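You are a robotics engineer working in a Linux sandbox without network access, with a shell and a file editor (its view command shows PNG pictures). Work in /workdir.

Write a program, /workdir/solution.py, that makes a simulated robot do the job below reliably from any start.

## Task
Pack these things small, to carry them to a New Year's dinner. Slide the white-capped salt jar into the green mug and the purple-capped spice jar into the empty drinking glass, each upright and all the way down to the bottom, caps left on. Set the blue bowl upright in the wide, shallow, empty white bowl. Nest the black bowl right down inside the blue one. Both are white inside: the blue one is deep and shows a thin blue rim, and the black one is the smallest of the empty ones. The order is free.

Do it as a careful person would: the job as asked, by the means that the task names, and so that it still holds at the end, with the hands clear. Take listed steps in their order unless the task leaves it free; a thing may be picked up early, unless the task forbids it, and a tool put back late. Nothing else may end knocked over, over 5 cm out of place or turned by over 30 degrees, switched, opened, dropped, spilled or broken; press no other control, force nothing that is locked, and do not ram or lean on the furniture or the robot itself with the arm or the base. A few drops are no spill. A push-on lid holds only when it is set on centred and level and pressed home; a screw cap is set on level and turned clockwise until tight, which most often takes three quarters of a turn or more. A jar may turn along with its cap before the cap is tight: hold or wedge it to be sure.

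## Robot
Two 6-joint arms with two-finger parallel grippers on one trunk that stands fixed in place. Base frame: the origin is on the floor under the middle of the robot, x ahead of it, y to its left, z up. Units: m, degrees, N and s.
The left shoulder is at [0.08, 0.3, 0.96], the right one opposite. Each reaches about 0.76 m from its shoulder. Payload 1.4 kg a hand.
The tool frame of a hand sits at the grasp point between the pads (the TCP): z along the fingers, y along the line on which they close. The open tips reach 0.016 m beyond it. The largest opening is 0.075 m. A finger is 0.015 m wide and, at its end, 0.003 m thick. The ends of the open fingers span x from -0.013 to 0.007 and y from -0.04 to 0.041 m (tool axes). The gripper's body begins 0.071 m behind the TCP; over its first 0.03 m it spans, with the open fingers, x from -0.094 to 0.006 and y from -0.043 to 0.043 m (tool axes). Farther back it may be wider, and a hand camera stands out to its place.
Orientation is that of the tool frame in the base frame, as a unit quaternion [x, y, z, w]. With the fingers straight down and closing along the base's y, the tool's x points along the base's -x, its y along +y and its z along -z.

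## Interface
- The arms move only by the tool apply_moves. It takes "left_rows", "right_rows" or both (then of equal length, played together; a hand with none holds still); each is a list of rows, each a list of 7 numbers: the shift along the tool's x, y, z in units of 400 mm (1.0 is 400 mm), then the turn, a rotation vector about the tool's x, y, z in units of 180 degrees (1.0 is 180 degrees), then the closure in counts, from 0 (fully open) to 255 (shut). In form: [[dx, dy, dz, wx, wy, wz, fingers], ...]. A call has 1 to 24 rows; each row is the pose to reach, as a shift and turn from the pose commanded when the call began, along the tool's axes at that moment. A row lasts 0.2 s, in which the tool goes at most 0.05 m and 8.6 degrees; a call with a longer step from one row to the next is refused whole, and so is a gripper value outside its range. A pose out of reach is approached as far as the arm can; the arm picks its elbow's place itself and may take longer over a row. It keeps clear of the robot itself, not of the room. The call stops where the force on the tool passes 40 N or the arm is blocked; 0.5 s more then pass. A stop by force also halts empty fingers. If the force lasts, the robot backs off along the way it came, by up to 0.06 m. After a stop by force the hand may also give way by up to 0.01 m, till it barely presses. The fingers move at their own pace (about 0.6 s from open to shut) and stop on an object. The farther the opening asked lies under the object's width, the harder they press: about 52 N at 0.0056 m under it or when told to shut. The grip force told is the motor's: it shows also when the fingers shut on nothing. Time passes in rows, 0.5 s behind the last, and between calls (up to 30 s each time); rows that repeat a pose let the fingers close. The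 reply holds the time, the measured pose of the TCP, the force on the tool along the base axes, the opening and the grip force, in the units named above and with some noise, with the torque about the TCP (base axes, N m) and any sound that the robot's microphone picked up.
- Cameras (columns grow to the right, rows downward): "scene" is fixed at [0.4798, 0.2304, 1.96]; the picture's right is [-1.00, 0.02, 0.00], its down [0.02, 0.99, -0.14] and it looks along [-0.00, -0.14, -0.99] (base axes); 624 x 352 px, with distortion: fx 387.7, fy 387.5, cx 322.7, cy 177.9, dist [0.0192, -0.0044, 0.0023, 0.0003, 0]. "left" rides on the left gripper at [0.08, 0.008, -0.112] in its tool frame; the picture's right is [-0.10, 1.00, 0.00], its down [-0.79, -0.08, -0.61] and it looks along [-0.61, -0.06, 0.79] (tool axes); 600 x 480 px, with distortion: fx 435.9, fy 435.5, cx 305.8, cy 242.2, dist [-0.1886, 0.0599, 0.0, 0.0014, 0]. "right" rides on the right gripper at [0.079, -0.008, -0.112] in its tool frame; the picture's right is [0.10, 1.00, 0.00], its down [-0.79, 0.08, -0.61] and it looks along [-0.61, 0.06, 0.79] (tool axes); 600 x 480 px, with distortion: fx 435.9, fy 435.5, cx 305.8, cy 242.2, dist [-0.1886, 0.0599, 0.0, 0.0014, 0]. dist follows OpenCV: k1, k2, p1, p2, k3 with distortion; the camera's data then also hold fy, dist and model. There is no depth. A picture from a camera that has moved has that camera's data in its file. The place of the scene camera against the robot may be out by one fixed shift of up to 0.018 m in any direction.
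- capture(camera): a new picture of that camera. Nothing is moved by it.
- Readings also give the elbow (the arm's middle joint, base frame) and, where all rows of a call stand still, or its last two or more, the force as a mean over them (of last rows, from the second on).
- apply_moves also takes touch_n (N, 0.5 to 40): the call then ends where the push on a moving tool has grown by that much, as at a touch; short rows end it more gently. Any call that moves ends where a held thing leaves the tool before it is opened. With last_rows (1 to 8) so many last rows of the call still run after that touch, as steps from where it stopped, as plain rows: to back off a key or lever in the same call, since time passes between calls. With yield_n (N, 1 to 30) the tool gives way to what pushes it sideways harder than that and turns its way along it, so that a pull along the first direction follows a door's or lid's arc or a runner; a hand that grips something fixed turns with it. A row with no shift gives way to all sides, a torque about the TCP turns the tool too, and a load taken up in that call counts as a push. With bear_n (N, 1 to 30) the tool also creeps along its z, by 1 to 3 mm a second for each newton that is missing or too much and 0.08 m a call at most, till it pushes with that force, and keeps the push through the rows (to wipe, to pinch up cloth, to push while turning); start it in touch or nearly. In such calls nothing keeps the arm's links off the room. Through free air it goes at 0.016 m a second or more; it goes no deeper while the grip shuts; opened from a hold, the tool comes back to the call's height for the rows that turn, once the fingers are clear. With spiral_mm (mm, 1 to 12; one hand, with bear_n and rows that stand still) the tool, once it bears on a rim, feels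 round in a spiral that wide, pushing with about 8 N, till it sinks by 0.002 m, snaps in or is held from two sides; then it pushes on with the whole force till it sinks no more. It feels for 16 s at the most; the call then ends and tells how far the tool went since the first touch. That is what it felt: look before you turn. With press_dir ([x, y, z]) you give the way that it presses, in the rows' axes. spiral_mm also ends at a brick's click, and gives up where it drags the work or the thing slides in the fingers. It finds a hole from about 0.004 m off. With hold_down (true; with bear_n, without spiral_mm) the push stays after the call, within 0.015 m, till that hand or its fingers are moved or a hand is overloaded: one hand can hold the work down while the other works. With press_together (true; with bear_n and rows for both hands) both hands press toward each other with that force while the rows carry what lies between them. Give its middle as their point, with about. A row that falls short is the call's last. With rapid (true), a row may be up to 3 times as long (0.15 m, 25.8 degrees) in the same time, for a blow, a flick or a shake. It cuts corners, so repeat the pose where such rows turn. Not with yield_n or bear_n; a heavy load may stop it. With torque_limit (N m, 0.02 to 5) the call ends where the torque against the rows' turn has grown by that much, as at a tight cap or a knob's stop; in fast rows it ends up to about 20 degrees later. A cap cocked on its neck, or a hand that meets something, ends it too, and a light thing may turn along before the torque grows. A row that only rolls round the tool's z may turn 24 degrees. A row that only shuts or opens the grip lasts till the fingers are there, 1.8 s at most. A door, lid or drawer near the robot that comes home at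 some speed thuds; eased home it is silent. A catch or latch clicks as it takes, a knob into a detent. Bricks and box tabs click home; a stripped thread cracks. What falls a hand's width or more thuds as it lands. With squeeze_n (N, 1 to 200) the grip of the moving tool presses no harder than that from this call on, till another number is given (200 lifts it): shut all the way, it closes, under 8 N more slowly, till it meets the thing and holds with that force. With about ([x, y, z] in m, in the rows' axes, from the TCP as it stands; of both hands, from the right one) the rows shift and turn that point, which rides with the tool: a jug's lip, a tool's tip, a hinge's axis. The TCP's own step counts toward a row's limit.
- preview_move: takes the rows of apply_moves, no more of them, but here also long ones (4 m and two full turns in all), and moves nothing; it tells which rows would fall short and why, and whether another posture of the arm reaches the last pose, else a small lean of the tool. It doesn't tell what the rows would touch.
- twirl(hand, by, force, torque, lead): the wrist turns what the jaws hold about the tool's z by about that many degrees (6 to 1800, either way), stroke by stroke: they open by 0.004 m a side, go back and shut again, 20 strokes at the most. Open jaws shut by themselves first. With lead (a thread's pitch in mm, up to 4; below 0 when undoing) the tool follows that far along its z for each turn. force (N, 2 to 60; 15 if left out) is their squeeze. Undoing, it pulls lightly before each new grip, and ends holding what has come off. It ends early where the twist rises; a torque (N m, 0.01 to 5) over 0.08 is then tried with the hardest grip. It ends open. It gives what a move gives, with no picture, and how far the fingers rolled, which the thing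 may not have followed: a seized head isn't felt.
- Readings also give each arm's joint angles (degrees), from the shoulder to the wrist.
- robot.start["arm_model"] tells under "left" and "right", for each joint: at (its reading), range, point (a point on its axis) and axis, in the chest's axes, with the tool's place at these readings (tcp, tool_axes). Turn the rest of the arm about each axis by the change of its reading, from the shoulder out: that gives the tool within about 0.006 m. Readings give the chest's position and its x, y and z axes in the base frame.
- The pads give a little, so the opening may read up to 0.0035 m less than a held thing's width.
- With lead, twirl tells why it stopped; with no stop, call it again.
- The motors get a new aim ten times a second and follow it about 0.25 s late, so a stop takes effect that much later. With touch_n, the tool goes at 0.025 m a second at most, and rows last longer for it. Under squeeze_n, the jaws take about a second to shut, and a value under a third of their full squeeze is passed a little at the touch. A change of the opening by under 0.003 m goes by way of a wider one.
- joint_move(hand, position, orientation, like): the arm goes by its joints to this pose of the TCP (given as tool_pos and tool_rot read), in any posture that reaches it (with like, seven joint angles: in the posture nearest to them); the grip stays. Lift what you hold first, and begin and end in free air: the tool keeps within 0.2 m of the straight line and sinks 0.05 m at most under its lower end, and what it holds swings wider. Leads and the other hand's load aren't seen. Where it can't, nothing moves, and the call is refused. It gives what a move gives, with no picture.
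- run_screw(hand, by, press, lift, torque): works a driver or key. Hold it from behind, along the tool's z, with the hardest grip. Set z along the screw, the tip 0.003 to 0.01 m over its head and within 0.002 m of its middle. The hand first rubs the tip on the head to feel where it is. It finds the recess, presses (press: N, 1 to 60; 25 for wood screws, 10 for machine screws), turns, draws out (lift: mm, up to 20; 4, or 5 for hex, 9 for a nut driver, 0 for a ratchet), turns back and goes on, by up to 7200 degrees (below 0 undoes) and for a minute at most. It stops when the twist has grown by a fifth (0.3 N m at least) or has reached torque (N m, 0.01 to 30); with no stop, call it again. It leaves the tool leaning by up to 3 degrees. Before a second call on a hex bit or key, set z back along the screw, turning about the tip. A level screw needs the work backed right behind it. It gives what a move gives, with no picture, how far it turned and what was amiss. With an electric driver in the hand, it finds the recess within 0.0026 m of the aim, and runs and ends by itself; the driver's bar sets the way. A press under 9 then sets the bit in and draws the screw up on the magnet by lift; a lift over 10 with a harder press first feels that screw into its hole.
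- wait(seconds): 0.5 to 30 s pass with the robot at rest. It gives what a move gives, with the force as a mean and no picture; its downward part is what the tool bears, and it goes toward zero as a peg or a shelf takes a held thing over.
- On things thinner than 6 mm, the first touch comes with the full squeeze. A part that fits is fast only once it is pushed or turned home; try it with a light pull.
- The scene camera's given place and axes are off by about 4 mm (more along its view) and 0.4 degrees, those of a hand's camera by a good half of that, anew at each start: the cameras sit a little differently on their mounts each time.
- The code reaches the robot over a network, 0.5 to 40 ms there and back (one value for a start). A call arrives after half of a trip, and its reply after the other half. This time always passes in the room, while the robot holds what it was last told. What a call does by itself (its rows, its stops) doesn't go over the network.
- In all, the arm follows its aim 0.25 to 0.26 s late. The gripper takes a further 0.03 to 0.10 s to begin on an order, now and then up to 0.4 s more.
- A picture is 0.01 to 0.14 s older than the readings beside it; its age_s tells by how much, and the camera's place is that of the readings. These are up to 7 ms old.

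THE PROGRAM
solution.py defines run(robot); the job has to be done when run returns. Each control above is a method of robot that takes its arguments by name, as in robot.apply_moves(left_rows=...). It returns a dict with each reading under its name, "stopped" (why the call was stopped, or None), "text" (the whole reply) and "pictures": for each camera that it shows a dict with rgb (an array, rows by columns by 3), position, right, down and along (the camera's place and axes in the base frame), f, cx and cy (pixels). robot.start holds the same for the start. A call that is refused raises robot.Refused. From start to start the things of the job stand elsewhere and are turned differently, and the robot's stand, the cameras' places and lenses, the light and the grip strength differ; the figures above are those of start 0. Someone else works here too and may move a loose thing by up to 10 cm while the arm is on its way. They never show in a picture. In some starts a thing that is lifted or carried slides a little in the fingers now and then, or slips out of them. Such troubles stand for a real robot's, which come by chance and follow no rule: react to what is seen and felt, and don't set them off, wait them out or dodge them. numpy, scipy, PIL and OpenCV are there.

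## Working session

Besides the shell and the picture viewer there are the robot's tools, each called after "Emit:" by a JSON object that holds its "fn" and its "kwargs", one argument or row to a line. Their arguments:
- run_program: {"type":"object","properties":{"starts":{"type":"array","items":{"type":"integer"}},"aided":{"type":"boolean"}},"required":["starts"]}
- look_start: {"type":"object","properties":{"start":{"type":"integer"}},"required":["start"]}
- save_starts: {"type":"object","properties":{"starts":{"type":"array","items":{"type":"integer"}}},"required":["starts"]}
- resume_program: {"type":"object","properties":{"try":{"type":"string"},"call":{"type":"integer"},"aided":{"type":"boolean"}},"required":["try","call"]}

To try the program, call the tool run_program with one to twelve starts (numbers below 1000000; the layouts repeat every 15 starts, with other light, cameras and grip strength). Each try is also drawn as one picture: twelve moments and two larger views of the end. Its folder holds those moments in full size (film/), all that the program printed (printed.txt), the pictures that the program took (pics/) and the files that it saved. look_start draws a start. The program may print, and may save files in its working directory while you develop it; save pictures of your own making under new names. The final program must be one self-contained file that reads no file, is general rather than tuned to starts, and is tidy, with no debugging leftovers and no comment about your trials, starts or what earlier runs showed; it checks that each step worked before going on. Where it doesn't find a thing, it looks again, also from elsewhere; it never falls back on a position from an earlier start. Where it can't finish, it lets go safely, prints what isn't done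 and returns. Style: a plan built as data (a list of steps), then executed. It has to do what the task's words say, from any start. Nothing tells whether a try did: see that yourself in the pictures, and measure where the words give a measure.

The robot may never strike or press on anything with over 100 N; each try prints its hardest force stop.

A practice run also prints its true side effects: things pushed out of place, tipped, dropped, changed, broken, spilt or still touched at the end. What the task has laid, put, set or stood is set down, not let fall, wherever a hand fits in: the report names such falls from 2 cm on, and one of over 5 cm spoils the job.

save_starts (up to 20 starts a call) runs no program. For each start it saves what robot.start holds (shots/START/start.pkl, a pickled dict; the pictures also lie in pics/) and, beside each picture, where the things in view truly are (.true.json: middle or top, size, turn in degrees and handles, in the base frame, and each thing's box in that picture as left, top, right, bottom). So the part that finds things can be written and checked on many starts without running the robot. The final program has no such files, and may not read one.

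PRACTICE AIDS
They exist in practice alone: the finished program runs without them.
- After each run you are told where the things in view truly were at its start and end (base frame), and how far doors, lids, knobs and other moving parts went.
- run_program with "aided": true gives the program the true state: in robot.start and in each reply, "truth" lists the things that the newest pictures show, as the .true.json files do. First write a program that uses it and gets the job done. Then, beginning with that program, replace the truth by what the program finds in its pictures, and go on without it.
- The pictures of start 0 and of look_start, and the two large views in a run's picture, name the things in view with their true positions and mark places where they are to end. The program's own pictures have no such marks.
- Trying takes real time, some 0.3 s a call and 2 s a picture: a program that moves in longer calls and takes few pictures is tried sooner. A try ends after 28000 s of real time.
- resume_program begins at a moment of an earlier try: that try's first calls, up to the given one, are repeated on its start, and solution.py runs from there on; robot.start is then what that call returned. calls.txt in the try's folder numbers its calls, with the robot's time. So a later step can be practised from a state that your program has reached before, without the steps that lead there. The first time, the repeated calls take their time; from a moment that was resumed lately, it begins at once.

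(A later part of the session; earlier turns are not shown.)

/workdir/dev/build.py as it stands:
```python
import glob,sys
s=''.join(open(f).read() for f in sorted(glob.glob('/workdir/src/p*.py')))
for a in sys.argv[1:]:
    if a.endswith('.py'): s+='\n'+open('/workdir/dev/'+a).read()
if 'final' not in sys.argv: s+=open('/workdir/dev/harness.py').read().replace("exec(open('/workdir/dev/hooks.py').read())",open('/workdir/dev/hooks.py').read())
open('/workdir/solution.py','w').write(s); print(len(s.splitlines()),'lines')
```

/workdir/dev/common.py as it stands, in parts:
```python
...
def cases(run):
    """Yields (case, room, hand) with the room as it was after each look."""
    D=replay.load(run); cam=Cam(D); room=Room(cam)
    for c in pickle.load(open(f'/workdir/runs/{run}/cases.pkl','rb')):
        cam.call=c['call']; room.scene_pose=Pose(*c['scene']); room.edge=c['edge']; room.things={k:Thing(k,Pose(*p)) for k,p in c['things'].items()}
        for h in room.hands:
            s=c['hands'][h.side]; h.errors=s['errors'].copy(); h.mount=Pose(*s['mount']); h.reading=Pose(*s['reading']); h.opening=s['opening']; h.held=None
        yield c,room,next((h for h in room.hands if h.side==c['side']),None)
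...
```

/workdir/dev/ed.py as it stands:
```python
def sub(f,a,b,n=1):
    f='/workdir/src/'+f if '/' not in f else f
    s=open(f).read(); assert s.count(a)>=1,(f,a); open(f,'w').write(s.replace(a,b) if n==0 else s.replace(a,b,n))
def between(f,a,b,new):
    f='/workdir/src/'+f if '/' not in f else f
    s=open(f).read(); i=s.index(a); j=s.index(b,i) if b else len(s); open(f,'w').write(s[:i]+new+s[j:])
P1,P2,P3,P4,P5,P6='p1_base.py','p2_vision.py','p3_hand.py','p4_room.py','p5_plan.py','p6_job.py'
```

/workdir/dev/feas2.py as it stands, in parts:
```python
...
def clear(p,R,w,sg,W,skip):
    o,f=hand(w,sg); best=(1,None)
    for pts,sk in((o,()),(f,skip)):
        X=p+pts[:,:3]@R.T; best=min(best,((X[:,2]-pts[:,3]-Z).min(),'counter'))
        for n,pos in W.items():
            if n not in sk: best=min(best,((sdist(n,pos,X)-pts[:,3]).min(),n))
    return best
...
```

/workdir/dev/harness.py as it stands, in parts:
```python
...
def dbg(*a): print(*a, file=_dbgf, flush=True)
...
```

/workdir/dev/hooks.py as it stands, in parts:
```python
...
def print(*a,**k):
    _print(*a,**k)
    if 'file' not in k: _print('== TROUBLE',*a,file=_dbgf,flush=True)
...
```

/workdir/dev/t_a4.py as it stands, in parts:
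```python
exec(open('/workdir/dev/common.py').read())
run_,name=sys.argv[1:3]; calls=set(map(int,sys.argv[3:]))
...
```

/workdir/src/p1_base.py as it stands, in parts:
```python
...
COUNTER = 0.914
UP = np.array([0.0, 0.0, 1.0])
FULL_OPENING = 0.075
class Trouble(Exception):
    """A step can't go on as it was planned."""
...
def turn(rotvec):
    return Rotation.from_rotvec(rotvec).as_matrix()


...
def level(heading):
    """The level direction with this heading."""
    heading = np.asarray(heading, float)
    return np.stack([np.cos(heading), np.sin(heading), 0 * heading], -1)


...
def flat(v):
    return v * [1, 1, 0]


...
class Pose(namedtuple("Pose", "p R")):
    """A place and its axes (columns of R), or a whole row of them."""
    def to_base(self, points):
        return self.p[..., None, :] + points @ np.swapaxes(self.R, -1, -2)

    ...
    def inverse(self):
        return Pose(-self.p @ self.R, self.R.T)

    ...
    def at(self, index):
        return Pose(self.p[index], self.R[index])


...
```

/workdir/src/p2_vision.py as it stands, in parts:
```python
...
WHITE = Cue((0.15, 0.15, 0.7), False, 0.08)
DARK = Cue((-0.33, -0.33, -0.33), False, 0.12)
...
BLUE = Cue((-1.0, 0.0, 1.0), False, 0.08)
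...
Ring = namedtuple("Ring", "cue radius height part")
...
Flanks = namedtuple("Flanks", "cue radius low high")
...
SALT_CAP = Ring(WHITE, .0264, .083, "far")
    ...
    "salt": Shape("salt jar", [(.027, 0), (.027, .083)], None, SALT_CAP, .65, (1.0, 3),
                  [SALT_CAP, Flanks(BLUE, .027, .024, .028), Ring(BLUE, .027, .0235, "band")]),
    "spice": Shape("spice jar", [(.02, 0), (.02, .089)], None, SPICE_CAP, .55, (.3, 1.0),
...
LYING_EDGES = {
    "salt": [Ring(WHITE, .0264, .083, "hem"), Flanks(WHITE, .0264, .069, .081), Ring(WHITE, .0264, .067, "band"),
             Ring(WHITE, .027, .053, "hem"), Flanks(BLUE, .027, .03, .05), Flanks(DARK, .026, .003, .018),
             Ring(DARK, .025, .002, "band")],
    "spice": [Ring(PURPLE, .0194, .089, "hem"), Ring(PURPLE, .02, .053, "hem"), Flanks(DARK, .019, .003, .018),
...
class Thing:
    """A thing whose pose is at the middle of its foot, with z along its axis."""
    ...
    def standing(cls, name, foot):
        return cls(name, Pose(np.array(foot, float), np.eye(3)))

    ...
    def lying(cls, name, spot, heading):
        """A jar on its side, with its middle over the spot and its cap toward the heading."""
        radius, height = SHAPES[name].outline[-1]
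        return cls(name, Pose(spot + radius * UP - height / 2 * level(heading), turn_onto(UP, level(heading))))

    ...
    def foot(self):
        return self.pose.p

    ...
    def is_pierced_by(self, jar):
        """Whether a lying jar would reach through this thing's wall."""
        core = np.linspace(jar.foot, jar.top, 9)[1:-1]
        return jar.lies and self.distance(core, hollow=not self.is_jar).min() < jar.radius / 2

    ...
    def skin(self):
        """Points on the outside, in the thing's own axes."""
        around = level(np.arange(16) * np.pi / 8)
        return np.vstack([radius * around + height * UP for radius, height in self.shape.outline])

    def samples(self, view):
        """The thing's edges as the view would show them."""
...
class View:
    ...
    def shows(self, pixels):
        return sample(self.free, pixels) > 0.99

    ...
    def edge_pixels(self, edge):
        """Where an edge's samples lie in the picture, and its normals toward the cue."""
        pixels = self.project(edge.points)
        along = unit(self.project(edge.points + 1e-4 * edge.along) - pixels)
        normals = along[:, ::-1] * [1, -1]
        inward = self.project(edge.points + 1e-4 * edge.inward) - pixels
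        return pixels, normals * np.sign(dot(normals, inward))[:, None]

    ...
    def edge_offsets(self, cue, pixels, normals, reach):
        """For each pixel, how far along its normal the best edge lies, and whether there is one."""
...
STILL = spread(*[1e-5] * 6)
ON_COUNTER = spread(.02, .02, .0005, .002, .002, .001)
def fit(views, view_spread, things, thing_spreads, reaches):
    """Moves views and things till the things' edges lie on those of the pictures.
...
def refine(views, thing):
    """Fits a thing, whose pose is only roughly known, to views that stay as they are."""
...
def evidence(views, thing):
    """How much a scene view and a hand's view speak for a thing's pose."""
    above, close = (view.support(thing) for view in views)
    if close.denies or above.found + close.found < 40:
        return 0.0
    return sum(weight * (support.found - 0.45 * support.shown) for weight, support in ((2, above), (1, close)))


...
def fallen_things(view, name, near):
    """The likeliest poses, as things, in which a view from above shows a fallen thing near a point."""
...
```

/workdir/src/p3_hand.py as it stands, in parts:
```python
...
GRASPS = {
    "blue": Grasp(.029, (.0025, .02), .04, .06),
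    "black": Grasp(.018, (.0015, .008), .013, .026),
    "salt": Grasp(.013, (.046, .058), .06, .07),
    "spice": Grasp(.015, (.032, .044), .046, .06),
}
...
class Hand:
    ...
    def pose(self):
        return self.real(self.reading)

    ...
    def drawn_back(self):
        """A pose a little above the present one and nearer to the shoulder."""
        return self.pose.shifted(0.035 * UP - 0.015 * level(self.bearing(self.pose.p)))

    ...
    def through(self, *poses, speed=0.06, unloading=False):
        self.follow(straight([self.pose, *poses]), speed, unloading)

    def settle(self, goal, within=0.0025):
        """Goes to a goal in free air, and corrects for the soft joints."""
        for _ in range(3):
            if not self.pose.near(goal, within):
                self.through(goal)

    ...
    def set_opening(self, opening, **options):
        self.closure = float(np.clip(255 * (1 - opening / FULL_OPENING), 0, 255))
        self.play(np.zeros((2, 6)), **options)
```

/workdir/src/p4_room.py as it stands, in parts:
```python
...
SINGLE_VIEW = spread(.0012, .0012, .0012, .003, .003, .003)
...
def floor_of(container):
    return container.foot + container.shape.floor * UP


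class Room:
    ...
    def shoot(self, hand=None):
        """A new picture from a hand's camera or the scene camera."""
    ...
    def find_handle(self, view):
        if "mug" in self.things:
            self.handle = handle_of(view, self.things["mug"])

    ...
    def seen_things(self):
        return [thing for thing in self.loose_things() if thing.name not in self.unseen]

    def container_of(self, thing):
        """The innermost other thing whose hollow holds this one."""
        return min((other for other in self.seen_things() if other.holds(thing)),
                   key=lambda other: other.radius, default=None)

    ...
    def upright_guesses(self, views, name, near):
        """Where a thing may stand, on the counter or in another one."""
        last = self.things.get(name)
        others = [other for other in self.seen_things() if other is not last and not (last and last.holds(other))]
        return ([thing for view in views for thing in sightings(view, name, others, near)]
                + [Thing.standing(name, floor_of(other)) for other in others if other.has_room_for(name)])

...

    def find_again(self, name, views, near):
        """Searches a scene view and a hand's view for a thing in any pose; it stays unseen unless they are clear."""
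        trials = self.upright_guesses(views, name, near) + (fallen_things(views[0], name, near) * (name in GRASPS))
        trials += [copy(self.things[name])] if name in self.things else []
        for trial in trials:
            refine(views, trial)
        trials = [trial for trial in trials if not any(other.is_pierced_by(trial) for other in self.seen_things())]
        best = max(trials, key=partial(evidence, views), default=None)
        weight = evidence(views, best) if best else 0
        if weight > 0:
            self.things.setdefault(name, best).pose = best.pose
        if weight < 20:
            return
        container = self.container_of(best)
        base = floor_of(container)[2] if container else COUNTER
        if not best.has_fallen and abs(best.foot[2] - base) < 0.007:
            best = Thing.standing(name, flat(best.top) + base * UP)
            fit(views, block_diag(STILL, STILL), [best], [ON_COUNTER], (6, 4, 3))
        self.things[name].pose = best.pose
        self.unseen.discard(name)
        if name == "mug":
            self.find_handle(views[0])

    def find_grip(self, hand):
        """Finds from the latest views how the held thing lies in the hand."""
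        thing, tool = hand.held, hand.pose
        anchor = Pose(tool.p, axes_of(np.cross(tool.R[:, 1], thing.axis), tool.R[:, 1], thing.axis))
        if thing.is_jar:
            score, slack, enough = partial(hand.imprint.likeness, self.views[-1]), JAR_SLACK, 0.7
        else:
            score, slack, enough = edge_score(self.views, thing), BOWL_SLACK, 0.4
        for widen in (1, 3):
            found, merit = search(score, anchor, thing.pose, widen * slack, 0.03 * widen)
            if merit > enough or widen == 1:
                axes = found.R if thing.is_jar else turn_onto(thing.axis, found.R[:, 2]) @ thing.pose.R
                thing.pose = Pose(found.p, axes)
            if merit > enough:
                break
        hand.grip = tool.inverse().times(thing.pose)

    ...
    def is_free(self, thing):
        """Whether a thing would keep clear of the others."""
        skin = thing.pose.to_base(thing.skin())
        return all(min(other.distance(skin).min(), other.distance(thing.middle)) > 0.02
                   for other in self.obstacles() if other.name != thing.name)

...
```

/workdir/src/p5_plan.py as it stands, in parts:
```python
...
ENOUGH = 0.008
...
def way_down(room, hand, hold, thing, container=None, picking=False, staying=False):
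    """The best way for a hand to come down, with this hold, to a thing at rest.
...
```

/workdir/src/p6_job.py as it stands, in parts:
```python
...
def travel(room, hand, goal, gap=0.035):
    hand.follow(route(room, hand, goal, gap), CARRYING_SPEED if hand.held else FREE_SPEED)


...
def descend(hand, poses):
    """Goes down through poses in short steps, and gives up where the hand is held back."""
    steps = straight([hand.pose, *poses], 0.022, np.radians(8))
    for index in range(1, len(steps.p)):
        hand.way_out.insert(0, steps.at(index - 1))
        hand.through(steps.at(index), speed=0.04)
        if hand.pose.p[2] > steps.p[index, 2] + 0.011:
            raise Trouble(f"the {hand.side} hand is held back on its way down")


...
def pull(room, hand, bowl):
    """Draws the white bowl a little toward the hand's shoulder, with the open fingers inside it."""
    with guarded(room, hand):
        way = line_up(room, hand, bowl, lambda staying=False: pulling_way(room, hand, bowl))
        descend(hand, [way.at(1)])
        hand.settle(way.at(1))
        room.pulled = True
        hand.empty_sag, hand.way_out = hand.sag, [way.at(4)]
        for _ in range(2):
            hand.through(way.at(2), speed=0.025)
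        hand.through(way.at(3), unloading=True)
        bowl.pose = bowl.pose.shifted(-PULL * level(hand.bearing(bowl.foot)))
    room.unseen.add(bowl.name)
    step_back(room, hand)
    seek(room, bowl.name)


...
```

```bash
cd /workdir && for s in 33 40 41; do echo "=== $s"; grep -n -B7 -A1 "TROUBLE" runs/019_start$s/debug.txt | grep -v "miss \[" | cut -c1-230; done
```

```text
=== 33
90-  #72 l n5 t138 d[15.51 -3.62 11.96] p[ 675.1  192.1 1004.3] F[-7.7, 1.9, -2.7] w75.0 g0.0   
92-    settled [ 0.3  1.6 -0.6] [-0.   0.3  0. ] sag [-0.   0.7 -0.8  0.8  0.2 -0. ]
93-LOOK   hand [-0.8  2.1  0.2] spice[ 9.2  2.1 -0.5] glass[ 6.8  1.9 -0.5]
94-       whi74/74 blu98/113 bla44/45 sal26/26 mug40/46 gla37/48 pep26/26 || spi124/169 mug34/48
95-  #75 l n2 t141 d[0. 0. 0.] p[ 675.6  191.6 1002.2] F[-3.3, 1.8, 0.3] w37.8 g49.9 {'squeeze_n': 50}  
96-  #76 l n7 t144 d[-29.43  -0.03 -30.98] p[ 667.9  193.3 1031.8] F[-2.4, 0.1, -0.9] w0.0 g8.6  stopped in row 7 (left hand): the held thing left the tool; the commanded pose is now the measured one 
97:== TROUBLE left arm: the spice jar has slipped out
98-  #77 l n2 t146 d[0. 0. 0.] p[ 667.8  193.5 1033.9] F[-5.3, 1.4, -2.5] w15.0 g0.1   
--
154-    route foot z [ 89.  97. 106. 113. 116. 117. 117. 118. 122. 119.] tilt [ 0.  0.  0.  0.  0.  1.  4.  7.  9. 12.]
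155-  #115 l n9 t209 d[ -1.77  89.44 -49.61] p[ 618.   333.8 1113.8] F[7.5, 1.2, 2.0] w37.6 g49.2   
156-    settled [ 0.8 -0.6  3.2] [-0.1 -1.  -0.3] sag [ 0.2 -0.6 -0.5 -1.2 -0.5 -0.2]
157-LOOK   hand [-0.4  0.2  0.5] grip [ 0. -0.  0.] [-0.  0.  0.] score 0.99 spice[ 7.   2.1 -1.3]tilt11.0/11 glass[ 6.4  2.3 -0.5]
158-       whi106/106 blu103/113 bla68/70 sal26/26 mug41/46 gla16/18 pep26/26 || spi33/139 mug148/170 pep0/12
159-  #118 l n6 t212 d[20.61 -0.2  16.71] p[ 621.4  332.6 1109.9] F[0.8, -1.0, 1.2] w37.6 g49.5   
161:== TROUBLE the left hand is held back on its way down
162-  #119 l n4 t214 d[ -7.94   1.92 -10.72] p[ 618.4  334.9 1114.7] F[-4.7, -1.8, -3.7] w37.6 g49.5   
=== 40
305-  #206 r n4 t373 d[12.87  0.35  7.49] p[ 662.8 -287.2 1016.1] F[5.8, 0.5, 0.8] w74.8 g0.2   
307-LOOK  UNSEEN {'salt'} hand [-0.3 -1.2 -0.5] salt[-3.7 -8.8 -0.4] mug[-1.9 -9.8 -0.2]
308-       whi48/97 blu31/83 bla64/64 spi28/28 mug38/46 gla22/48 pep27/27 || sal11/92 mug37/46
309-EXAMINED salt[ -4.6 -15.5   0.4]
310-   foot salt  (array([ 660.4, -305.5,  914.4]), 'tilt', 0.0, 'in', None, ['0/0', '17/92'])
311:== TROUBLE the salt jar isn't at its place
312-  #209 r n2 t379 d[0. 0. 0.] p[ 662.7 -287.  1016.3] F[6.1, -0.6, 1.6] w74.8 g0.0   
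=== 41
241-  #165 l n5 t263 d[17.69 -0.69 13.45] p[ 483.1  408.2 1017.9] F[3.1, 0.1, 2.1] w74.7 g0.0   
243-LOOK  UNSEEN {'black'} hand [-0.6 -0.6 -0.5] blue[ 0.4 -3.3  0.7] black[-31.1  56.8   0. ]
244-       whi108/128 blu69/109 bla1/74 sal28/28 spi32/32 mug28/43 gla22/48 pep26/26 || whi21/22 bla23/126 spi24/88 gla31/118
245-EXAMINED black[-2.7 -1.7 -7.5]tilt5.4/0
246-   foot black  (array([503.3, 415.2, 906.7]), 'tilt', 5.4, 'in', None, ['43/58', '74/182'])
247:== TROUBLE the black bowl isn't at its place
248-  #168 l n2 t270 d[0. 0. 0.] p[ 482.9  408.2 1017.7] F[2.6, 0.5, 1.4] w74.7 g0.1   
--
392-  #260 l n3 t415 d[ 2.51 -4.    2.45] p[ 694.6   74.  1131.3] F[-0.7, 0.8, -1.6] w51.3 g49.8   
394-    settled [0.6 0.2 2.5] [-0.2 -0.1  0. ] sag [ 0.2 -1.3 -1.1 -3.4 -0.4 -0.6]
395-LOOK   hand [0. 0. 0.] grip [ 0.  0. -0.] [-0. -0.  0.] score 0.96 salt[7.  2.2 1.9]tilt11.9/11 mug[ 3.1 -1.7 -0.2]
396-       whi61/79 blu37/68 bla57/57 sal2/16 spi32/32 mug18/26 gla27/48 pep26/26 || sal33/47
397-  #263 l n4 t418 d[15.01  2.01  3.98] p[ 695.9   74.8 1132.3] F[0.3, 0.5, 0.0] w51.3 g49.2   
399:== TROUBLE the left hand is held back on its way down
400-  #264 l n3 t419 d[-0.9  -2.22 -3.66] p[ 694.4   72.9 1131.7] F[0.2, 0.1, -2.3] w51.3 g49.7   
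```

```bash
cd /workdir && sed -n '296,311p' runs/019_start40/debug.txt | cut -c1-200; echo; sed -n '228,262p' runs/019_start41/debug.txt | grep -v "miss \[" | cut -c1-200; python3 - <<'EOF'
import cv2,numpy as np
a=[cv2.imread(f'runs/{n}') for n in('019_start40/look208h.jpg','019_start40/look208hf.jpg','019_start41/look167s.jpg','019_start41/look167hf.jpg')]
cv2.imwrite('view/a.png',np.vstack([np.hstack(a[:2]),np.hstack(a[2:])]))
EOF
```

```text
  #200 r n5 t366 d[12.27 83.68 68.76] p[ 667.3 -290.  1053.6] F[-2.2, -1.5, -0.8] w74.8 g0.1   
  #201 r n3 t367 d[ 2.9   1.78 -5.08] p[ 665.5 -288.1 1047.4] F[6.1, -1.1, 1.8] w74.8 g0.0   
       miss [-1.8 -0.1  1.6] [ 0.4  0.  -0.1] sag [-0.1 -0.2  1.1 -0.5  0.3  0.5]
    settled [-1.8 -0.1  1.6] [ 0.4  0.  -0.1] sag [-0.1 -0.2  1.1 -0.5  0.3  0.5]
LOOK   hand [ 0.2 -0.7 -1.4] salt[-4.6 -8.8 -0.4] mug[-1.8 -9.8 -0.2]
       whi49/97 blu31/83 bla64/64 spi28/28 mug38/46 gla21/48 pep27/27 || sal69/87 pep27/53
  #204 r n2 t370 d[0. 0. 0.] p[ 665.4 -288.  1047.3] F[5.7, 0.1, 2.9] w74.8 g0.0   
  #205 r n4 t371 d[10.18 -0.98  8.28] p[ 664.1 -287.7 1029. ] F[-1.4, -0.6, -1.8] w74.8 g0.0   
       miss [ 0.5 -0.1  3.1] [-0.2 -0.2 -0. ] sag [-0.1 -0.2  1.  -0.5  0.3  0.5]
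  #206 r n4 t373 d[12.87  0.35  7.49] p[ 662.8 -287.2 1016.1] F[5.8, 0.5, 0.8] w74.8 g0.2   
       miss [ 0.9 -0.3  0.9] [ 0.  -0.1 -0. ] sag [-0.1 -0.2  1.  -0.5  0.3  0.5]
LOOK  UNSEEN {'salt'} hand [-0.3 -1.2 -0.5] salt[-3.7 -8.8 -0.4] mug[-1.9 -9.8 -0.2]
       whi48/97 blu31/83 bla64/64 spi28/28 mug38/46 gla22/48 pep27/27 || sal11/92 mug37/46
EXAMINED salt[ -4.6 -15.5   0.4]
   foot salt  (array([ 660.4, -305.5,  914.4]), 'tilt', 0.0, 'in', None, ['0/0', '17/92'])
== TROUBLE the salt jar isn't at its place

== pick 
  #156 l n8 t252 d[ -22.97 -150.43  151.55] p[ 404.7  462.  1105.5] F[-1.5, 0.0, 0.4] w74.7 g0.0   
LOOK   hand [-0.1  0.1 -2.2] blue[ 0.4 -3.4  0.7] black[-0.4 -2.6  0.2]
       whi104/128 blu70/109 bla70/99 sal28/28 spi32/32 mug30/43 gla30/48 pep26/26 || bla122/122 spi60/87 gla41/64
  #159 l n5 t255 d[  1.12 -88.88  62.03] p[ 483.6  405.5 1057.9] F[-2.2, 0.2, 1.1] w74.7 g0.2   
  #160 l n3 t257 d[-4.13  1.58 -1.13] p[ 485.   406.9 1058.4] F[-3.9, -0.4, -2.9] w74.7 g0.1   
    settled [-0.1  0.4  3.6] [-0.1 -0.3  0.1] sag [-0.2  0.8  0.1 -1.3 -0.5 -0.1]
LOOK   hand [-0.2 -0.5 -0.8] blue[ 0.4 -3.3  0.7] black[-1.1 -2.9 -0.2]
       whi107/128 blu72/109 bla61/72 sal28/28 spi32/32 mug29/43 gla19/48 pep26/26 || whi17/18 bla91/91 spi59/121 gla44/100
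  #163 l n2 t259 d[0. 0. 0.] p[ 485.   406.9 1058.6] F[-4.0, -0.8, -2.9] w74.7 g0.1   
  #164 l n5 t261 d[13.55 -1.83  9.24] p[ 485.2  407.1 1039.9] F[3.7, -0.2, 1.5] w74.7 g0.2   
  #165 l n5 t263 d[17.69 -0.69 13.45] p[ 483.1  408.2 1017.9] F[3.1, 0.1, 2.1] w74.7 g0.0   
LOOK  UNSEEN {'black'} hand [-0.6 -0.6 -0.5] blue[ 0.4 -3.3  0.7] black[-31.1  56.8   0. ]
       whi108/128 blu69/109 bla1/74 sal28/28 spi32/32 mug28/43 gla22/48 pep26/26 || whi21/22 bla23/126 spi24/88 gla31/118
EXAMINED black[-2.7 -1.7 -7.5]tilt5.4/0
   foot black  (array([503.3, 415.2, 906.7]), 'tilt', 5.4, 'in', None, ['43/58', '74/182'])
== TROUBLE the black bowl isn't at its place
  #168 l n2 t270 d[0. 0. 0.] p[ 482.9  408.2 1017.7] F[2.6, 0.5, 1.4] w74.7 g0.1   
  #169 l n6 t272 d[-31.03   2.04 -21.29] p[ 487.2  406.6 1057.2] F[-3.9, 0.1, -2.0] w74.7 g0.0   
    settled [-1.7  0.8  2. ] [-0.   0.   0.1] sag [-0.2  0.8  0.2 -1.  -0.5 -0. ]
  #170 l n11 t275 d[  82.51  153.87 -258.54] p[ 211.8  472.7 1184.1] F[-0.9, 1.4, 4.9] w74.7 g0.2   
  #171 l n2 t276 d[0. 0. 0.] p[ 211.1  472.7 1185.1] F[0.4, 0.2, 0.2] w74.7 g0.0   
  #172 l n2 t277 d[0. 0. 0.] p[ 211.1  472.7 1185.1] F[0.1, -0.2, 0.3] w74.7 g0.0   
  #173 l n2 t278 d[0. 0. 0.] p[ 211.1  472.7 1185.1] F[0.1, 0.9, -0.2] w74.7 g0.0   
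LOOK  UNSEEN {'black'} blue[ 0.4 -3.1  0.7] black[-2.7 -1.7 -7.5]tilt5.4/0
       whi103/128 blu73/109 bla61/92 sal28/28 spi32/32 mug29/43 gla24/48 pep26/26
== seek black
  #176 l n8 t282 d[  48.89 -176.56   92.79] p[ 364.2  379.6 1092.4] F[-0.3, 0.6, 1.5] w74.7 g0.1   
  #177 l n2 t283 d[0. 0. 0.] p[ 364.2  379.5 1092.3] F[0.0, 0.9, 2.1] w74.7 g0.0   
LOOK  UNSEEN {'black'} hand [-0.4  1.   0.9] blue[ 0.2 -3.8  0.6]tilt0.6/0 black[-2.7 -1.7 -7.5]tilt5.4/0
       whi112/128 blu70/109 bla76/92 sal28/28 spi32/32 mug29/44 gla21/48 pep26/26 || whi43/44 blu90/90 bla73/208 spi44/85 mug36/46 gla53/80
```

View /workdir/view/a.png

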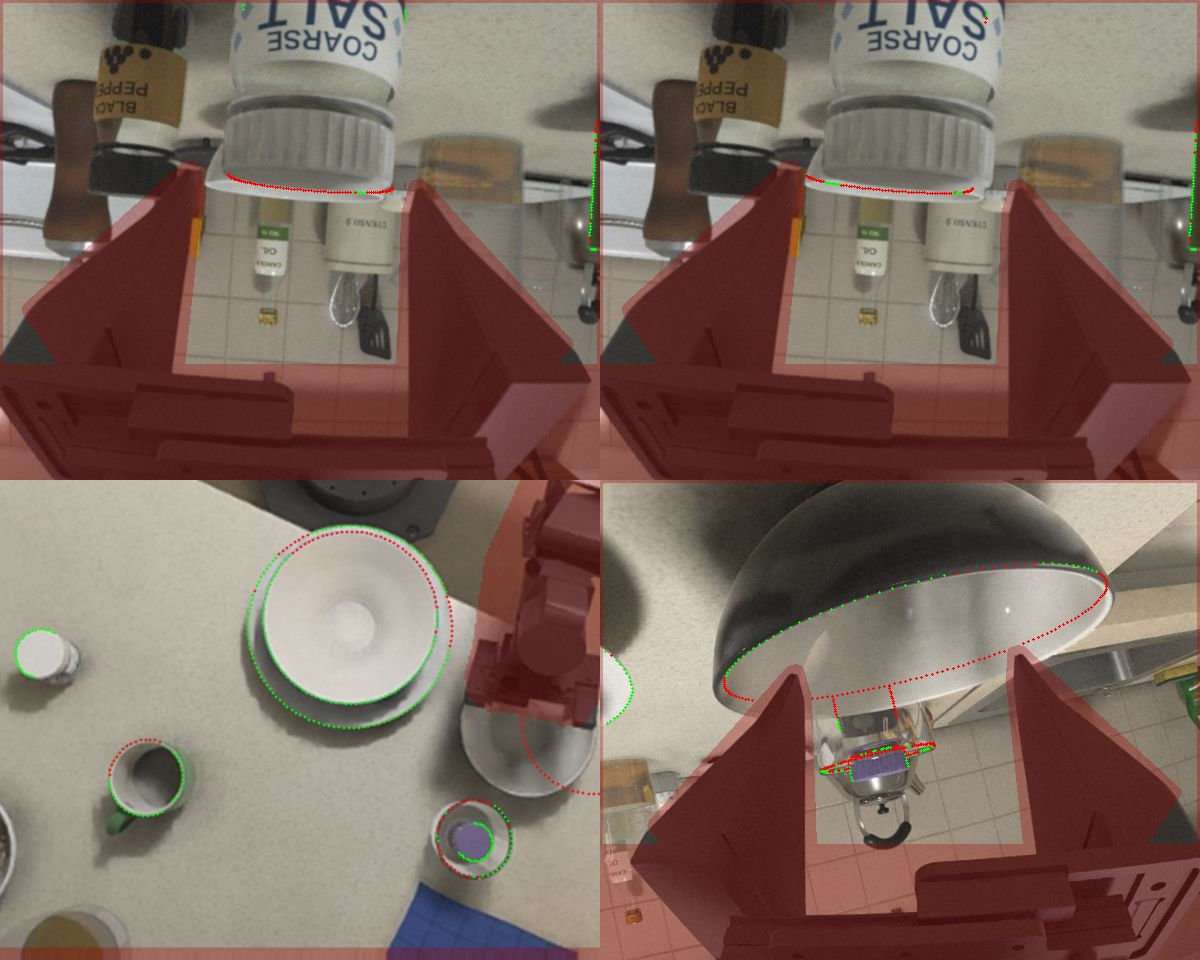

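```bash
cd /workdir && cat > dev/t_salt.py <<'EOF'
exec(open('/workdir/dev/common.py').read())
E=[SALT_CAP,Ring(WHITE,.0264,.067,"band"),Ring(WHITE,.027,.053,"hem"),Flanks(WHITE,.0264,.069,.081),Flanks(WHITE,.027,.033,.051),Ring(BLUE,.027,.0235,"band")]
acc=[[] for e in E]
for run_ in sys.argv[1:]:
  for c,room,hand in cases(run_):
    if hand and c['hands'][hand.side]['held'] is None and 'salt' not in c['unseen']:
        t=room.things['salt']; d=np.linalg.norm(hand.pose.p-t.top)
        if d<0.1 and not room.container_of(t):
            v=room.shoot(hand).view; v.guess=v.pose; fit([v],SINGLE_VIEW,[t],[STILL],(4,3)); t=copy(t); t.shape=t.shape._replace(edges=E)
            for a,e in zip(acc,t.samples(v)):
                px,n=v.edge_pixels(e); sh=v.shows(px)
                if sh.sum()>8:
                    o,f=v.edge_offsets(e.cue,px[sh],n[sh],9); mm=np.linalg.norm(e.points[sh]-v.pose.p,axis=1).mean()/v.focal[0]*1e3
                    a.append((sh.sum(),f.mean(),np.median(o[f])*mm if f.any() else np.nan,np.std(o[f]) if f.any() else np.nan))
for e,a in zip(E,acc):
    a=np.array(a)
    if len(a): print(tuple(e)[1:],len(a),'n',a[:,0].mean().round(),'found',np.percentile(a[:,1],[10,50]),'bias mm',np.nanpercentile(a[:,2],[10,50,90]),'std px',np.nanmedian(a[:,3]).round(2))
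EOF
python3 dev/t_salt.py 019_start30 019_start33 019_start35 019_start36 019_start37 019_start38 019_start39 019_start40 019_start41
```

```text
(0.0264, 0.083, 'far') 9 n 72.0 found [0.63 0.71] bias mm [-0.08 -0.    0.01] std px 0.61
(0.0264, 0.067, 'band') 35 n 38.0 found [0.93 1.  ] bias mm [-1.31 -0.4   0.38] std px 1.58
(0.027, 0.053, 'hem') 26 n 38.0 found [0.33 0.81] bias mm [-1.24 -0.62  0.32] std px 2.37
(0.0264, 0.069, 0.081) 41 n 27.0 found [0.46 0.73] bias mm [-0.94 -0.08  1.38] std px 2.89
(0.027, 0.033, 0.051) 26 n 42.0 found [0.54 0.74] bias mm [-0.45  0.23  0.86] std px 3.63
(0.027, 0.0235, 'band') 14 n 37.0 found [0.47 1.  ] bias mm [-0.02 -0.    0.07] std px 0.52
```

```bash
cd /workdir && python3 - <<'EOF'
exec(open('dev/ed.py').read())
sub(P2,'''[SALT_CAP, Flanks(BLUE, .027, .024, .028), Ring(BLUE, .027, .0235, "band")]),''','''[SALT_CAP, Ring(WHITE, .0264, .0667, "band"),
                   Flanks(BLUE, .027, .024, .028), Ring(BLUE, .027, .0235, "band")]),''')
sub(P2,'''Flanks(WHITE, .0264, .069, .081), Ring(WHITE, .0264, .067, "band"),
             Ring(WHITE, .027, .053, "hem"), Flanks(BLUE, .027, .03, .05), Flanks(DARK, .026, .003, .018),
             Ring(DARK, .025, .002, "band")],''','''Flanks(WHITE, .0264, .069, .081), Ring(WHITE, .027, .053, "hem"),
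             Flanks(BLUE, .027, .03, .05), Flanks(DARK, .026, .003, .018), Ring(DARK, .025, .002, "band")],''')
between(P4,'    def find_again(','    def find_grip(','''    def resting_poses(self, views, trial):
        """The ways, as things with a weight, in which a thing that was fitted freely may really rest."""
        container = self.container_of(trial)
        base = floor_of(container)[2] if container else COUNTER
        off_base = abs(trial.foot[2] - base)
        if trial.tilt < np.radians(12) and off_base < 0.012:
            upright = Thing.standing(trial.name, flat(trial.top) + base * UP)
            fit(views, block_diag(STILL, STILL), [upright], [ON_COUNTER], (6, 4, 3))
            yield 1.3, upright
        sunk = trial.pose.to_base(trial.skin())[:, 2].min() < COUNTER - 0.007
        pierces = any(other.is_pierced_by(trial) for other in self.seen_things())
        if (trial.has_fallen or off_base > 0.007) and not (sunk or pierces):
            yield 1.0, trial

    def find_again(self, name, views, near):
        """Searches a scene view and a hand's view for a thing in any pose; it stays unseen unless they are clear."""
        trials = self.upright_guesses(views, name, near) + (fallen_things(views[0], name, near) * (name in GRASPS))
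        trials += [copy(self.things[name])] if name in self.things else []
        for trial in trials:
            refine(views, trial)
        options = [(weight * evidence(views, thing), thing)
                   for trial in trials for weight, thing in self.resting_poses(views, trial)]
        merit, best = max(options, key=itemgetter(0), default=(0, None))
        if merit > 0:
            self.things.setdefault(name, best).pose = best.pose
        if merit > 20:
            self.unseen.discard(name)
            if name == "mug":
                self.find_handle(views[0])

''')
sub(P6,'''        hand.through(steps.at(index), speed=0.04)
        if hand.pose.p[2] > steps.p[index, 2] + 0.011:
            raise''','''        for _ in range(2):
            hand.through(steps.at(index), speed=0.04)
            if hand.pose.p[2] < steps.p[index, 2] + 0.011:
                break
        else:
            raise''')
EOF
cat dev/t_again3.py | head -40
```

```text
exec(open('/workdir/dev/common.py').read())
import re
for run in sys.argv[1:]:
    L=open(f'/workdir/runs/{run}/debug.txt').read().split('\n'); want={}; cur=None; n=0
    CS=[(c['call'],c['side']) for c in pickle.load(open(f'/workdir/runs/{run}/cases.pkl','rb'))]; k=-1; ex=False
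    for l in L:
        if l.startswith('MOVE'): cur=l.split()[1]
        if l.startswith('== examine'): ex=True
        if l.startswith('LOOK'):
            k+=1
            if ex and CS[k][1]: want[k]=cur
            ex=False
    hv=None
    for k,(c,room,hand) in enumerate(cases(run)):
        if k in want: hv=room.shoot(hand).view; room.unseen={want[k]}; shots=[room.shoot(),room.shoot(hand)]; room.adjust(shots,STILL,LATER_ERRORS,room.seen_things(),[SETTLED]*len(room.seen_things()),(10,6,4,3)); hv=shots[1].view; name=want[k]; continue
        if hv is not None:
            W=[room.shoot().view,hv]; t=room.things[name]; hv=None
            T=room.upright_guesses(W,name,t.foot)+fallen_things(W[0],name,t.foot)+[copy(t)]
            for x in T: refine(W,x)
            T.sort(key=lambda x:-evidence(W,x)); e=lambda x:np.linalg.norm(miss(x,c))
            good=[x for x in T if e(x)<8 and abs(np.degrees(x.tilt)-c['truth'][name][1])<8][:1]; bad=[x for x in T if not(e(x)<8 and abs(np.degrees(x.tilt)-c['truth'][name][1])<8)][:1]
            room.find_again(name,W,t.foot)
            print(run,f'{name:5s}',' ; '.join(f"{tag} {e(x):.0f}/{np.degrees(x.tilt):.0f} ev{evidence(W,x):.0f} {' '.join(f'{s.found}/{s.shown}' for s in [v.support(x) for v in W])}" for tag,X in(('good',good),('bad',bad)) for x in X),'=>',room.unseen or miss(t,c).round(),np.degrees(t.tilt).round(),c['truth'][name][1],getattr(room.container_of(t),'name',''),flush=True); room.unseen=set()
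```

```bash
cd /workdir && python3 dev/t_again3.py 012_start15 012_start16 012_start17 012_start18 012_start19 012_start21 2>&1 | sed -E 's/ +good.*=>/ =>/; s/ +bad.*=>/ =>/' | cut -c1-120; tail -12 dev/t_det.py
```

```text
    for k in JOB_THINGS+('pepper',):
        t=(sightings(v,k,T.values(),T.get(NEIGHBOURS.get(k)) and T[NEIGHBOURS[k]].foot)+[None])[0]
        if t is None: o+=f' NO-{k}'; continue
        T[k]=t
    fit([v],STILL,list(T.values()),[ON_COUNTER]*len(T),(4,3,2))
    P=[t for t in S['truth'] if t['name'].startswith('black pepper')]
    if P and 'pepper' in T and np.linalg.norm(T['pepper'].foot[:2]-P[0]['centre'][:2])>0.04: o+=' BAD-pepper'
    d=np.array([t.top-rims[k][0] for k,t in T.items() if k in rims]); m=np.median(d,0)
    h=handle_of(v,T['mug']); tm=[t for t in S['truth'] if t['name']=='mug'][0]
    dh=np.degrees(heading_of(h.foot-T['mug'].foot)-heading_of(np.array(tm['handles'][0])-rims['mug'][0])); dh=(dh+180)%360-180
    green=np.sum(np.nan_to_num([v.values(GREEN, disc(T['mug'], .0395, 0.072, height)) for height in (0.03, 0.075)])>GREEN.strong)
    if o or np.abs(d-m).max()>0.009 or abs(dh)>15 or green<20 or not .33<counter_edge(v,list(T.values()))-m[0]<.46: print(s,'shift',m*1e3,'max',(np.abs(d-m).max()*1e3).round(1),'handle',dh.round(),'green',green,'edge',round(counter_edge(v,list(T.values()))-m[0],3),o)
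```

```bash
cd /workdir && ls runs/012_start15 | grep -v look; grep -c "== examine" runs/012_start15/debug.txt; grep -n -A3 -m2 "== examine" runs/012_start15/debug.txt | cut -c1-120; cat dev/t_again.py
```

```text
calls.txt
cases.pkl
debug.txt
film
film.png
log.pkl
pics
printed.txt
solution.py
0
exec(open('/workdir/dev/t_lost.py').read().split("if __name__")[0])
room=Room(Stub(shot(0)))
for c in C:
    if c['truth'][0][2]<0: continue
    o=f"{c['run'][-2:]} {c['name']:5s} {c['truth'][1]:2d}"; t0=time.time()
    for k in (1,2):
        V=load(c); t=Thing.standing(c['name'],flat(c['near'])+COUNTER*UP)
        room.things={k:Thing(k,Pose(*p)) for k,p in c['things'].items()}; room.things[t.name]=t; room.unseen={t.name}
        W=[V[0],V[k]]; room.find_again(t.name,W,t.foot)
        o+=' | '+('UNSEEN' if room.unseen else f"{err(t,c):6s} {' '.join(f'{s.found}/{s.shown}' for s in [v.support(t) for v in W])} in {getattr(room.container_of(t),'name','')}")
    print(o,f'{(time.time()-t0)/2:.1f}s',flush=True)
```

```bash
cd /workdir && (python3 dev/t_again.py 2>&1 | cut -c1-130 > /tmp/a1.txt &) ; python3 dev/t_again3.py 011_start15 011_start18 011_start20 011_start21 2>&1 | sed -E 's/ +good.*=>/ =>/; s/ +bad.*=>/ =>/' | cut -c1-120; sleep 45; cat /tmp/a1.txt
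```

```text
011_start15 spice => [-2.  1.  0.] 0.0 0 glass
011_start15 blue => [-2. -0.  2.] 0.0 0 white
011_start15 salt => [ 1. -0.  1.] 0.0 0 
011_start15 salt => [-1.  1.  0.] 0.0 0 mug
011_start18 blue => [-0.  4.  2.] 0.0 0 white
011_start18 black => [-3.  5.  4.] 0.0 1 blue
011_start18 salt => [4. 2. 2.] 0.0 0 
011_start18 salt => [-0.  3.  1.] 0.0 0 mug
011_start20 spice => [-2. -6. -0.] 0.0 0 glass
011_start20 blue => [-4. -5.  1.] 0.0 0 white
011_start20 black => [-4. -5.  2.] 0.0 1 blue
011_start21 spice => [ 2.  2. -0.] 0.0 0 glass
011_start21 blue => [1. 0. 1.] 0.0 0 white
011_start21 black => [-2.  1.  3.] 0.0 2 blue
011_start21 salt => [2. 1. 1.] 0.0 0 mug
15 spice  0 | 1/0    47/48 58/102 in glass | 1/0    44/48 80/111 in glass 4.0s
15 black  6 | 1/0    47/81 206/206 in  | 3/0    21/81 209/209 in  5.7s
15 blue  54 | 2/1    125/137 84/103 in  | 2/1    121/137 85/102 in  5.7s
16 spice 90 | 1/1    71/118 43/90 in  | 2/1    77/118 75/121 in  4.2s
16 salt  90 | 3/0    63/99 3/6 in  | 3/1    62/98 0/0 in  3.7s
16 black  0 | 2/0    48/72 203/206 in white | 3/0    48/72 206/208 in white 4.5s
16 blue   7 | 1/0    56/79 201/204 in  | 3/0    54/79 205/205 in  4.8s
17 spice 90 | 5/2    84/118 19/48 in  | 4/7    63/93 35/63 in  3.8s
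17 black  1 | 3/1    50/74 206/206 in  | 2/1    50/74 208/208 in  4.4s
17 blue  50 | 1/0    86/109 91/117 in  | 1/0    84/108 107/144 in  4.9s
18 spice 90 | 3/2    72/89 7/10 in  | 1/1    72/89 33/52 in  4.1s
18 salt   0 | 2/0    29/29 101/103 in  | 2/0    29/29 89/105 in  4.7s
18 blue  39 | 5/1    61/110 53/57 in  | 3/0    71/110 43/49 in  4.6s
19 spice  0 | 2/0    29/29 106/107 in glass | 3/0    29/29 72/110 in glass 4.1s
19 salt  90 | 5/1    74/99 9/29 in  | 4/1    74/99 0/0 in  4.2s
19 blue   0 | 3/0    74/108 154/199 in  | 4/0    85/108 202/205 in  5.0s
21 spice  0 | 1/0    29/29 106/106 in  | 2/0    29/29 108/109 in  4.0s
21 salt  90 | 4/4    67/94 0/0 in  | 4/5    68/94 0/0 in  3.7s
21 black  1 | 1/1    62/85 205/206 in  | 1/1    62/85 208/208 in  4.4s
21 blue   1 | 3/1    81/112 200/204 in  | 3/1    82/111 197/205 in  5.1s
```

```bash
cd /workdir && for d in runs/0{07,08,09,10,11,16,17,19}_* runs/018_start17; do grep -H "left the tool" $d/debug.txt | sed -E 's/runs\///; s/\/debug.txt//; s/F\[[^]]*\]//; s/\(.* hand\).*//' | cut -c1-150; done; grep -B12 "slipped" runs/018_start17/debug.txt | grep -E "route foot|== |#" | tail -12 | cut -c1-170
```

```text
007_start2:  #61 l n10 t100 d[-38.34 139.78 -88.82] p[ 650.5  230.9 1145. ]  w0.0 g42.7  stopped in row 9 
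007_start2:<run_path>.Trouble: the left arm was stopped: stopped in row 9 
008_start4:  #147 l n8 t187 d[-36.08   9.27 -35.3 ] p[ 488.7  321.7 1026.4]  w0.0 g10.2  stopped in row 8 
010_start2:  #121 r n10 t167 d[164.63 -19.64 -48.09] p[ 452.9 -264.9 1122.9]  w0.0 g41.8  stopped in row 9 
010_start2:== step_back Trouble
011_start15:  #169 l n11 t215 d[ -86.43 -140.31  -72.72] p[ 483.2  138.9 1138.9]  w0.0 g35.1  stopped in row 11 
011_start15:== step_back Trouble
011_start18:  #70 l n9 t109 d[  1.73  85.09 -58.47] p[ 621.2  333.5 1119. ]  w0.0 g41.5  stopped in row 9 
011_start18:== step_back Trouble
011_start23:  #156 l n13 t206 d[-109.12 -175.77  -60.39] p[ 520.3  137.5 1100. ]  w0.0 g43.6  stopped in row 11 
011_start23:== step_back Trouble
019_start33:  #76 l n7 t144 d[-29.43  -0.03 -30.98] p[ 667.9  193.3 1031.8]  w0.0 g8.6  stopped in row 7 
018_start17:  #333 r n5 t442 d[-26.18  -3.62  -5.68] p[ 668.7 -295.7 1038.8]  w0.0 g42.3  stopped in row 5 
  #331 r n2 t438 d[0. 0. 0.] p[ 667.9 -293.7  988.5] F[-1.7, 1.2, 2.2] w51.7 g54.5 {'squeeze_n': 50}  
  #332 r n7 t440 d[-43.48   4.92 -16.28] p[ 661.8 -291.8  997.9] F[1.5, -0.6, -3.6] w51.7 g55.1   
  #333 r n5 t442 d[-26.18  -3.62  -5.68] p[ 668.7 -295.7 1038.8] F[1.2, 0.0, 0.4] w0.0 g42.3  stopped in row 5 (right hand): the held thing left the tool; the commanded p
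== TROUBLE right arm: the salt jar has slipped out
  #367 r n5 t485 d[-24.85  -0.98  -5.58] p[ 657.1 -298.  1019.7] F[-0.2, 0.1, -2.0] w51.7 g55.5   
== place 
    route foot z [ 29.  29.  54.  85. 111. 118. 126. 127. 120.] tilt [ 1.  1.  0.  0.  0.  3.  6.  9. 12.]
  #370 r n5 t487 d[-23.25  35.98  17.66] p[ 679.1 -264.9 1060.6] F[-5.5, -0.8, -3.8] w51.7 g54.5   
== DROP salt at [ 688. -265.  984.]
  #371 r n3 t488 d[-32.44  15.23   3.44] p[ 690.6 -247.6 1106.7] F[-5.1, -0.3, -1.5] w63.6 g0.1   
  #372 r n2 t490 d[0. 0. 0.] p[ 690.6 -246.8 1106.8] F[-4.3, -1.2, -1.9] w0.0 g42.1   
== TROUBLE right arm: the salt jar has slipped out
```

```bash
cd /workdir
cat > dev/d2.py <<'EOF'
_place=place; TOPPLE={'spice','salt'}
def place(room,hand,rest,container):
    t=hand.held
    if t.name not in TOPPLE: return _place(room,hand,rest,container)
    TOPPLE.discard(t.name); rng=np.random.default_rng(int(abs(room.things['mug'].foot[1])*1e6)+len(t.name))
    spots=[np.array([x,y,COUNTER]) for x in np.arange(room.edge+.1,.68,.02) for y in np.arange(-.4,.5,.03)]
    for _ in range(600):
        spot=spots[rng.integers(len(spots))]; hd=rng.uniform(0,2*np.pi); lying=Thing.lying(t.name,spot,hd)
        if room.is_free(lying) and np.linalg.norm(flat(spot-hand.chain.base))<.56:
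            tilted=Thing(t.name,Pose(spot-.06*level(hd)+.022*UP,turn(np.radians(42)*level(hd+np.pi/2))))
            way=way_down(room,hand,hand.grip.inverse(),tilted)
            if way.merit>=ENOUGH and room.is_free(tilted):
                try: travel(room,hand,way.poses.at(0),0.02)
                except Trouble: continue
                hand.through(way.poses.at(3)); hand.settle(way.poses.at(3)); dbg('== DROP',t.name,spot,np.degrees(hd))
                hand.held=None; hand.set_opening(FULL_OPENING); hand.way_out=[hand.drawn_back()]; t.pose=Pose(spot,np.eye(3)); raise Trouble('test topple '+t.name)
    return _place(room,hand,rest,container)
EOF
python3 dev/build.py d2.py
```

```text
2086 lines
```

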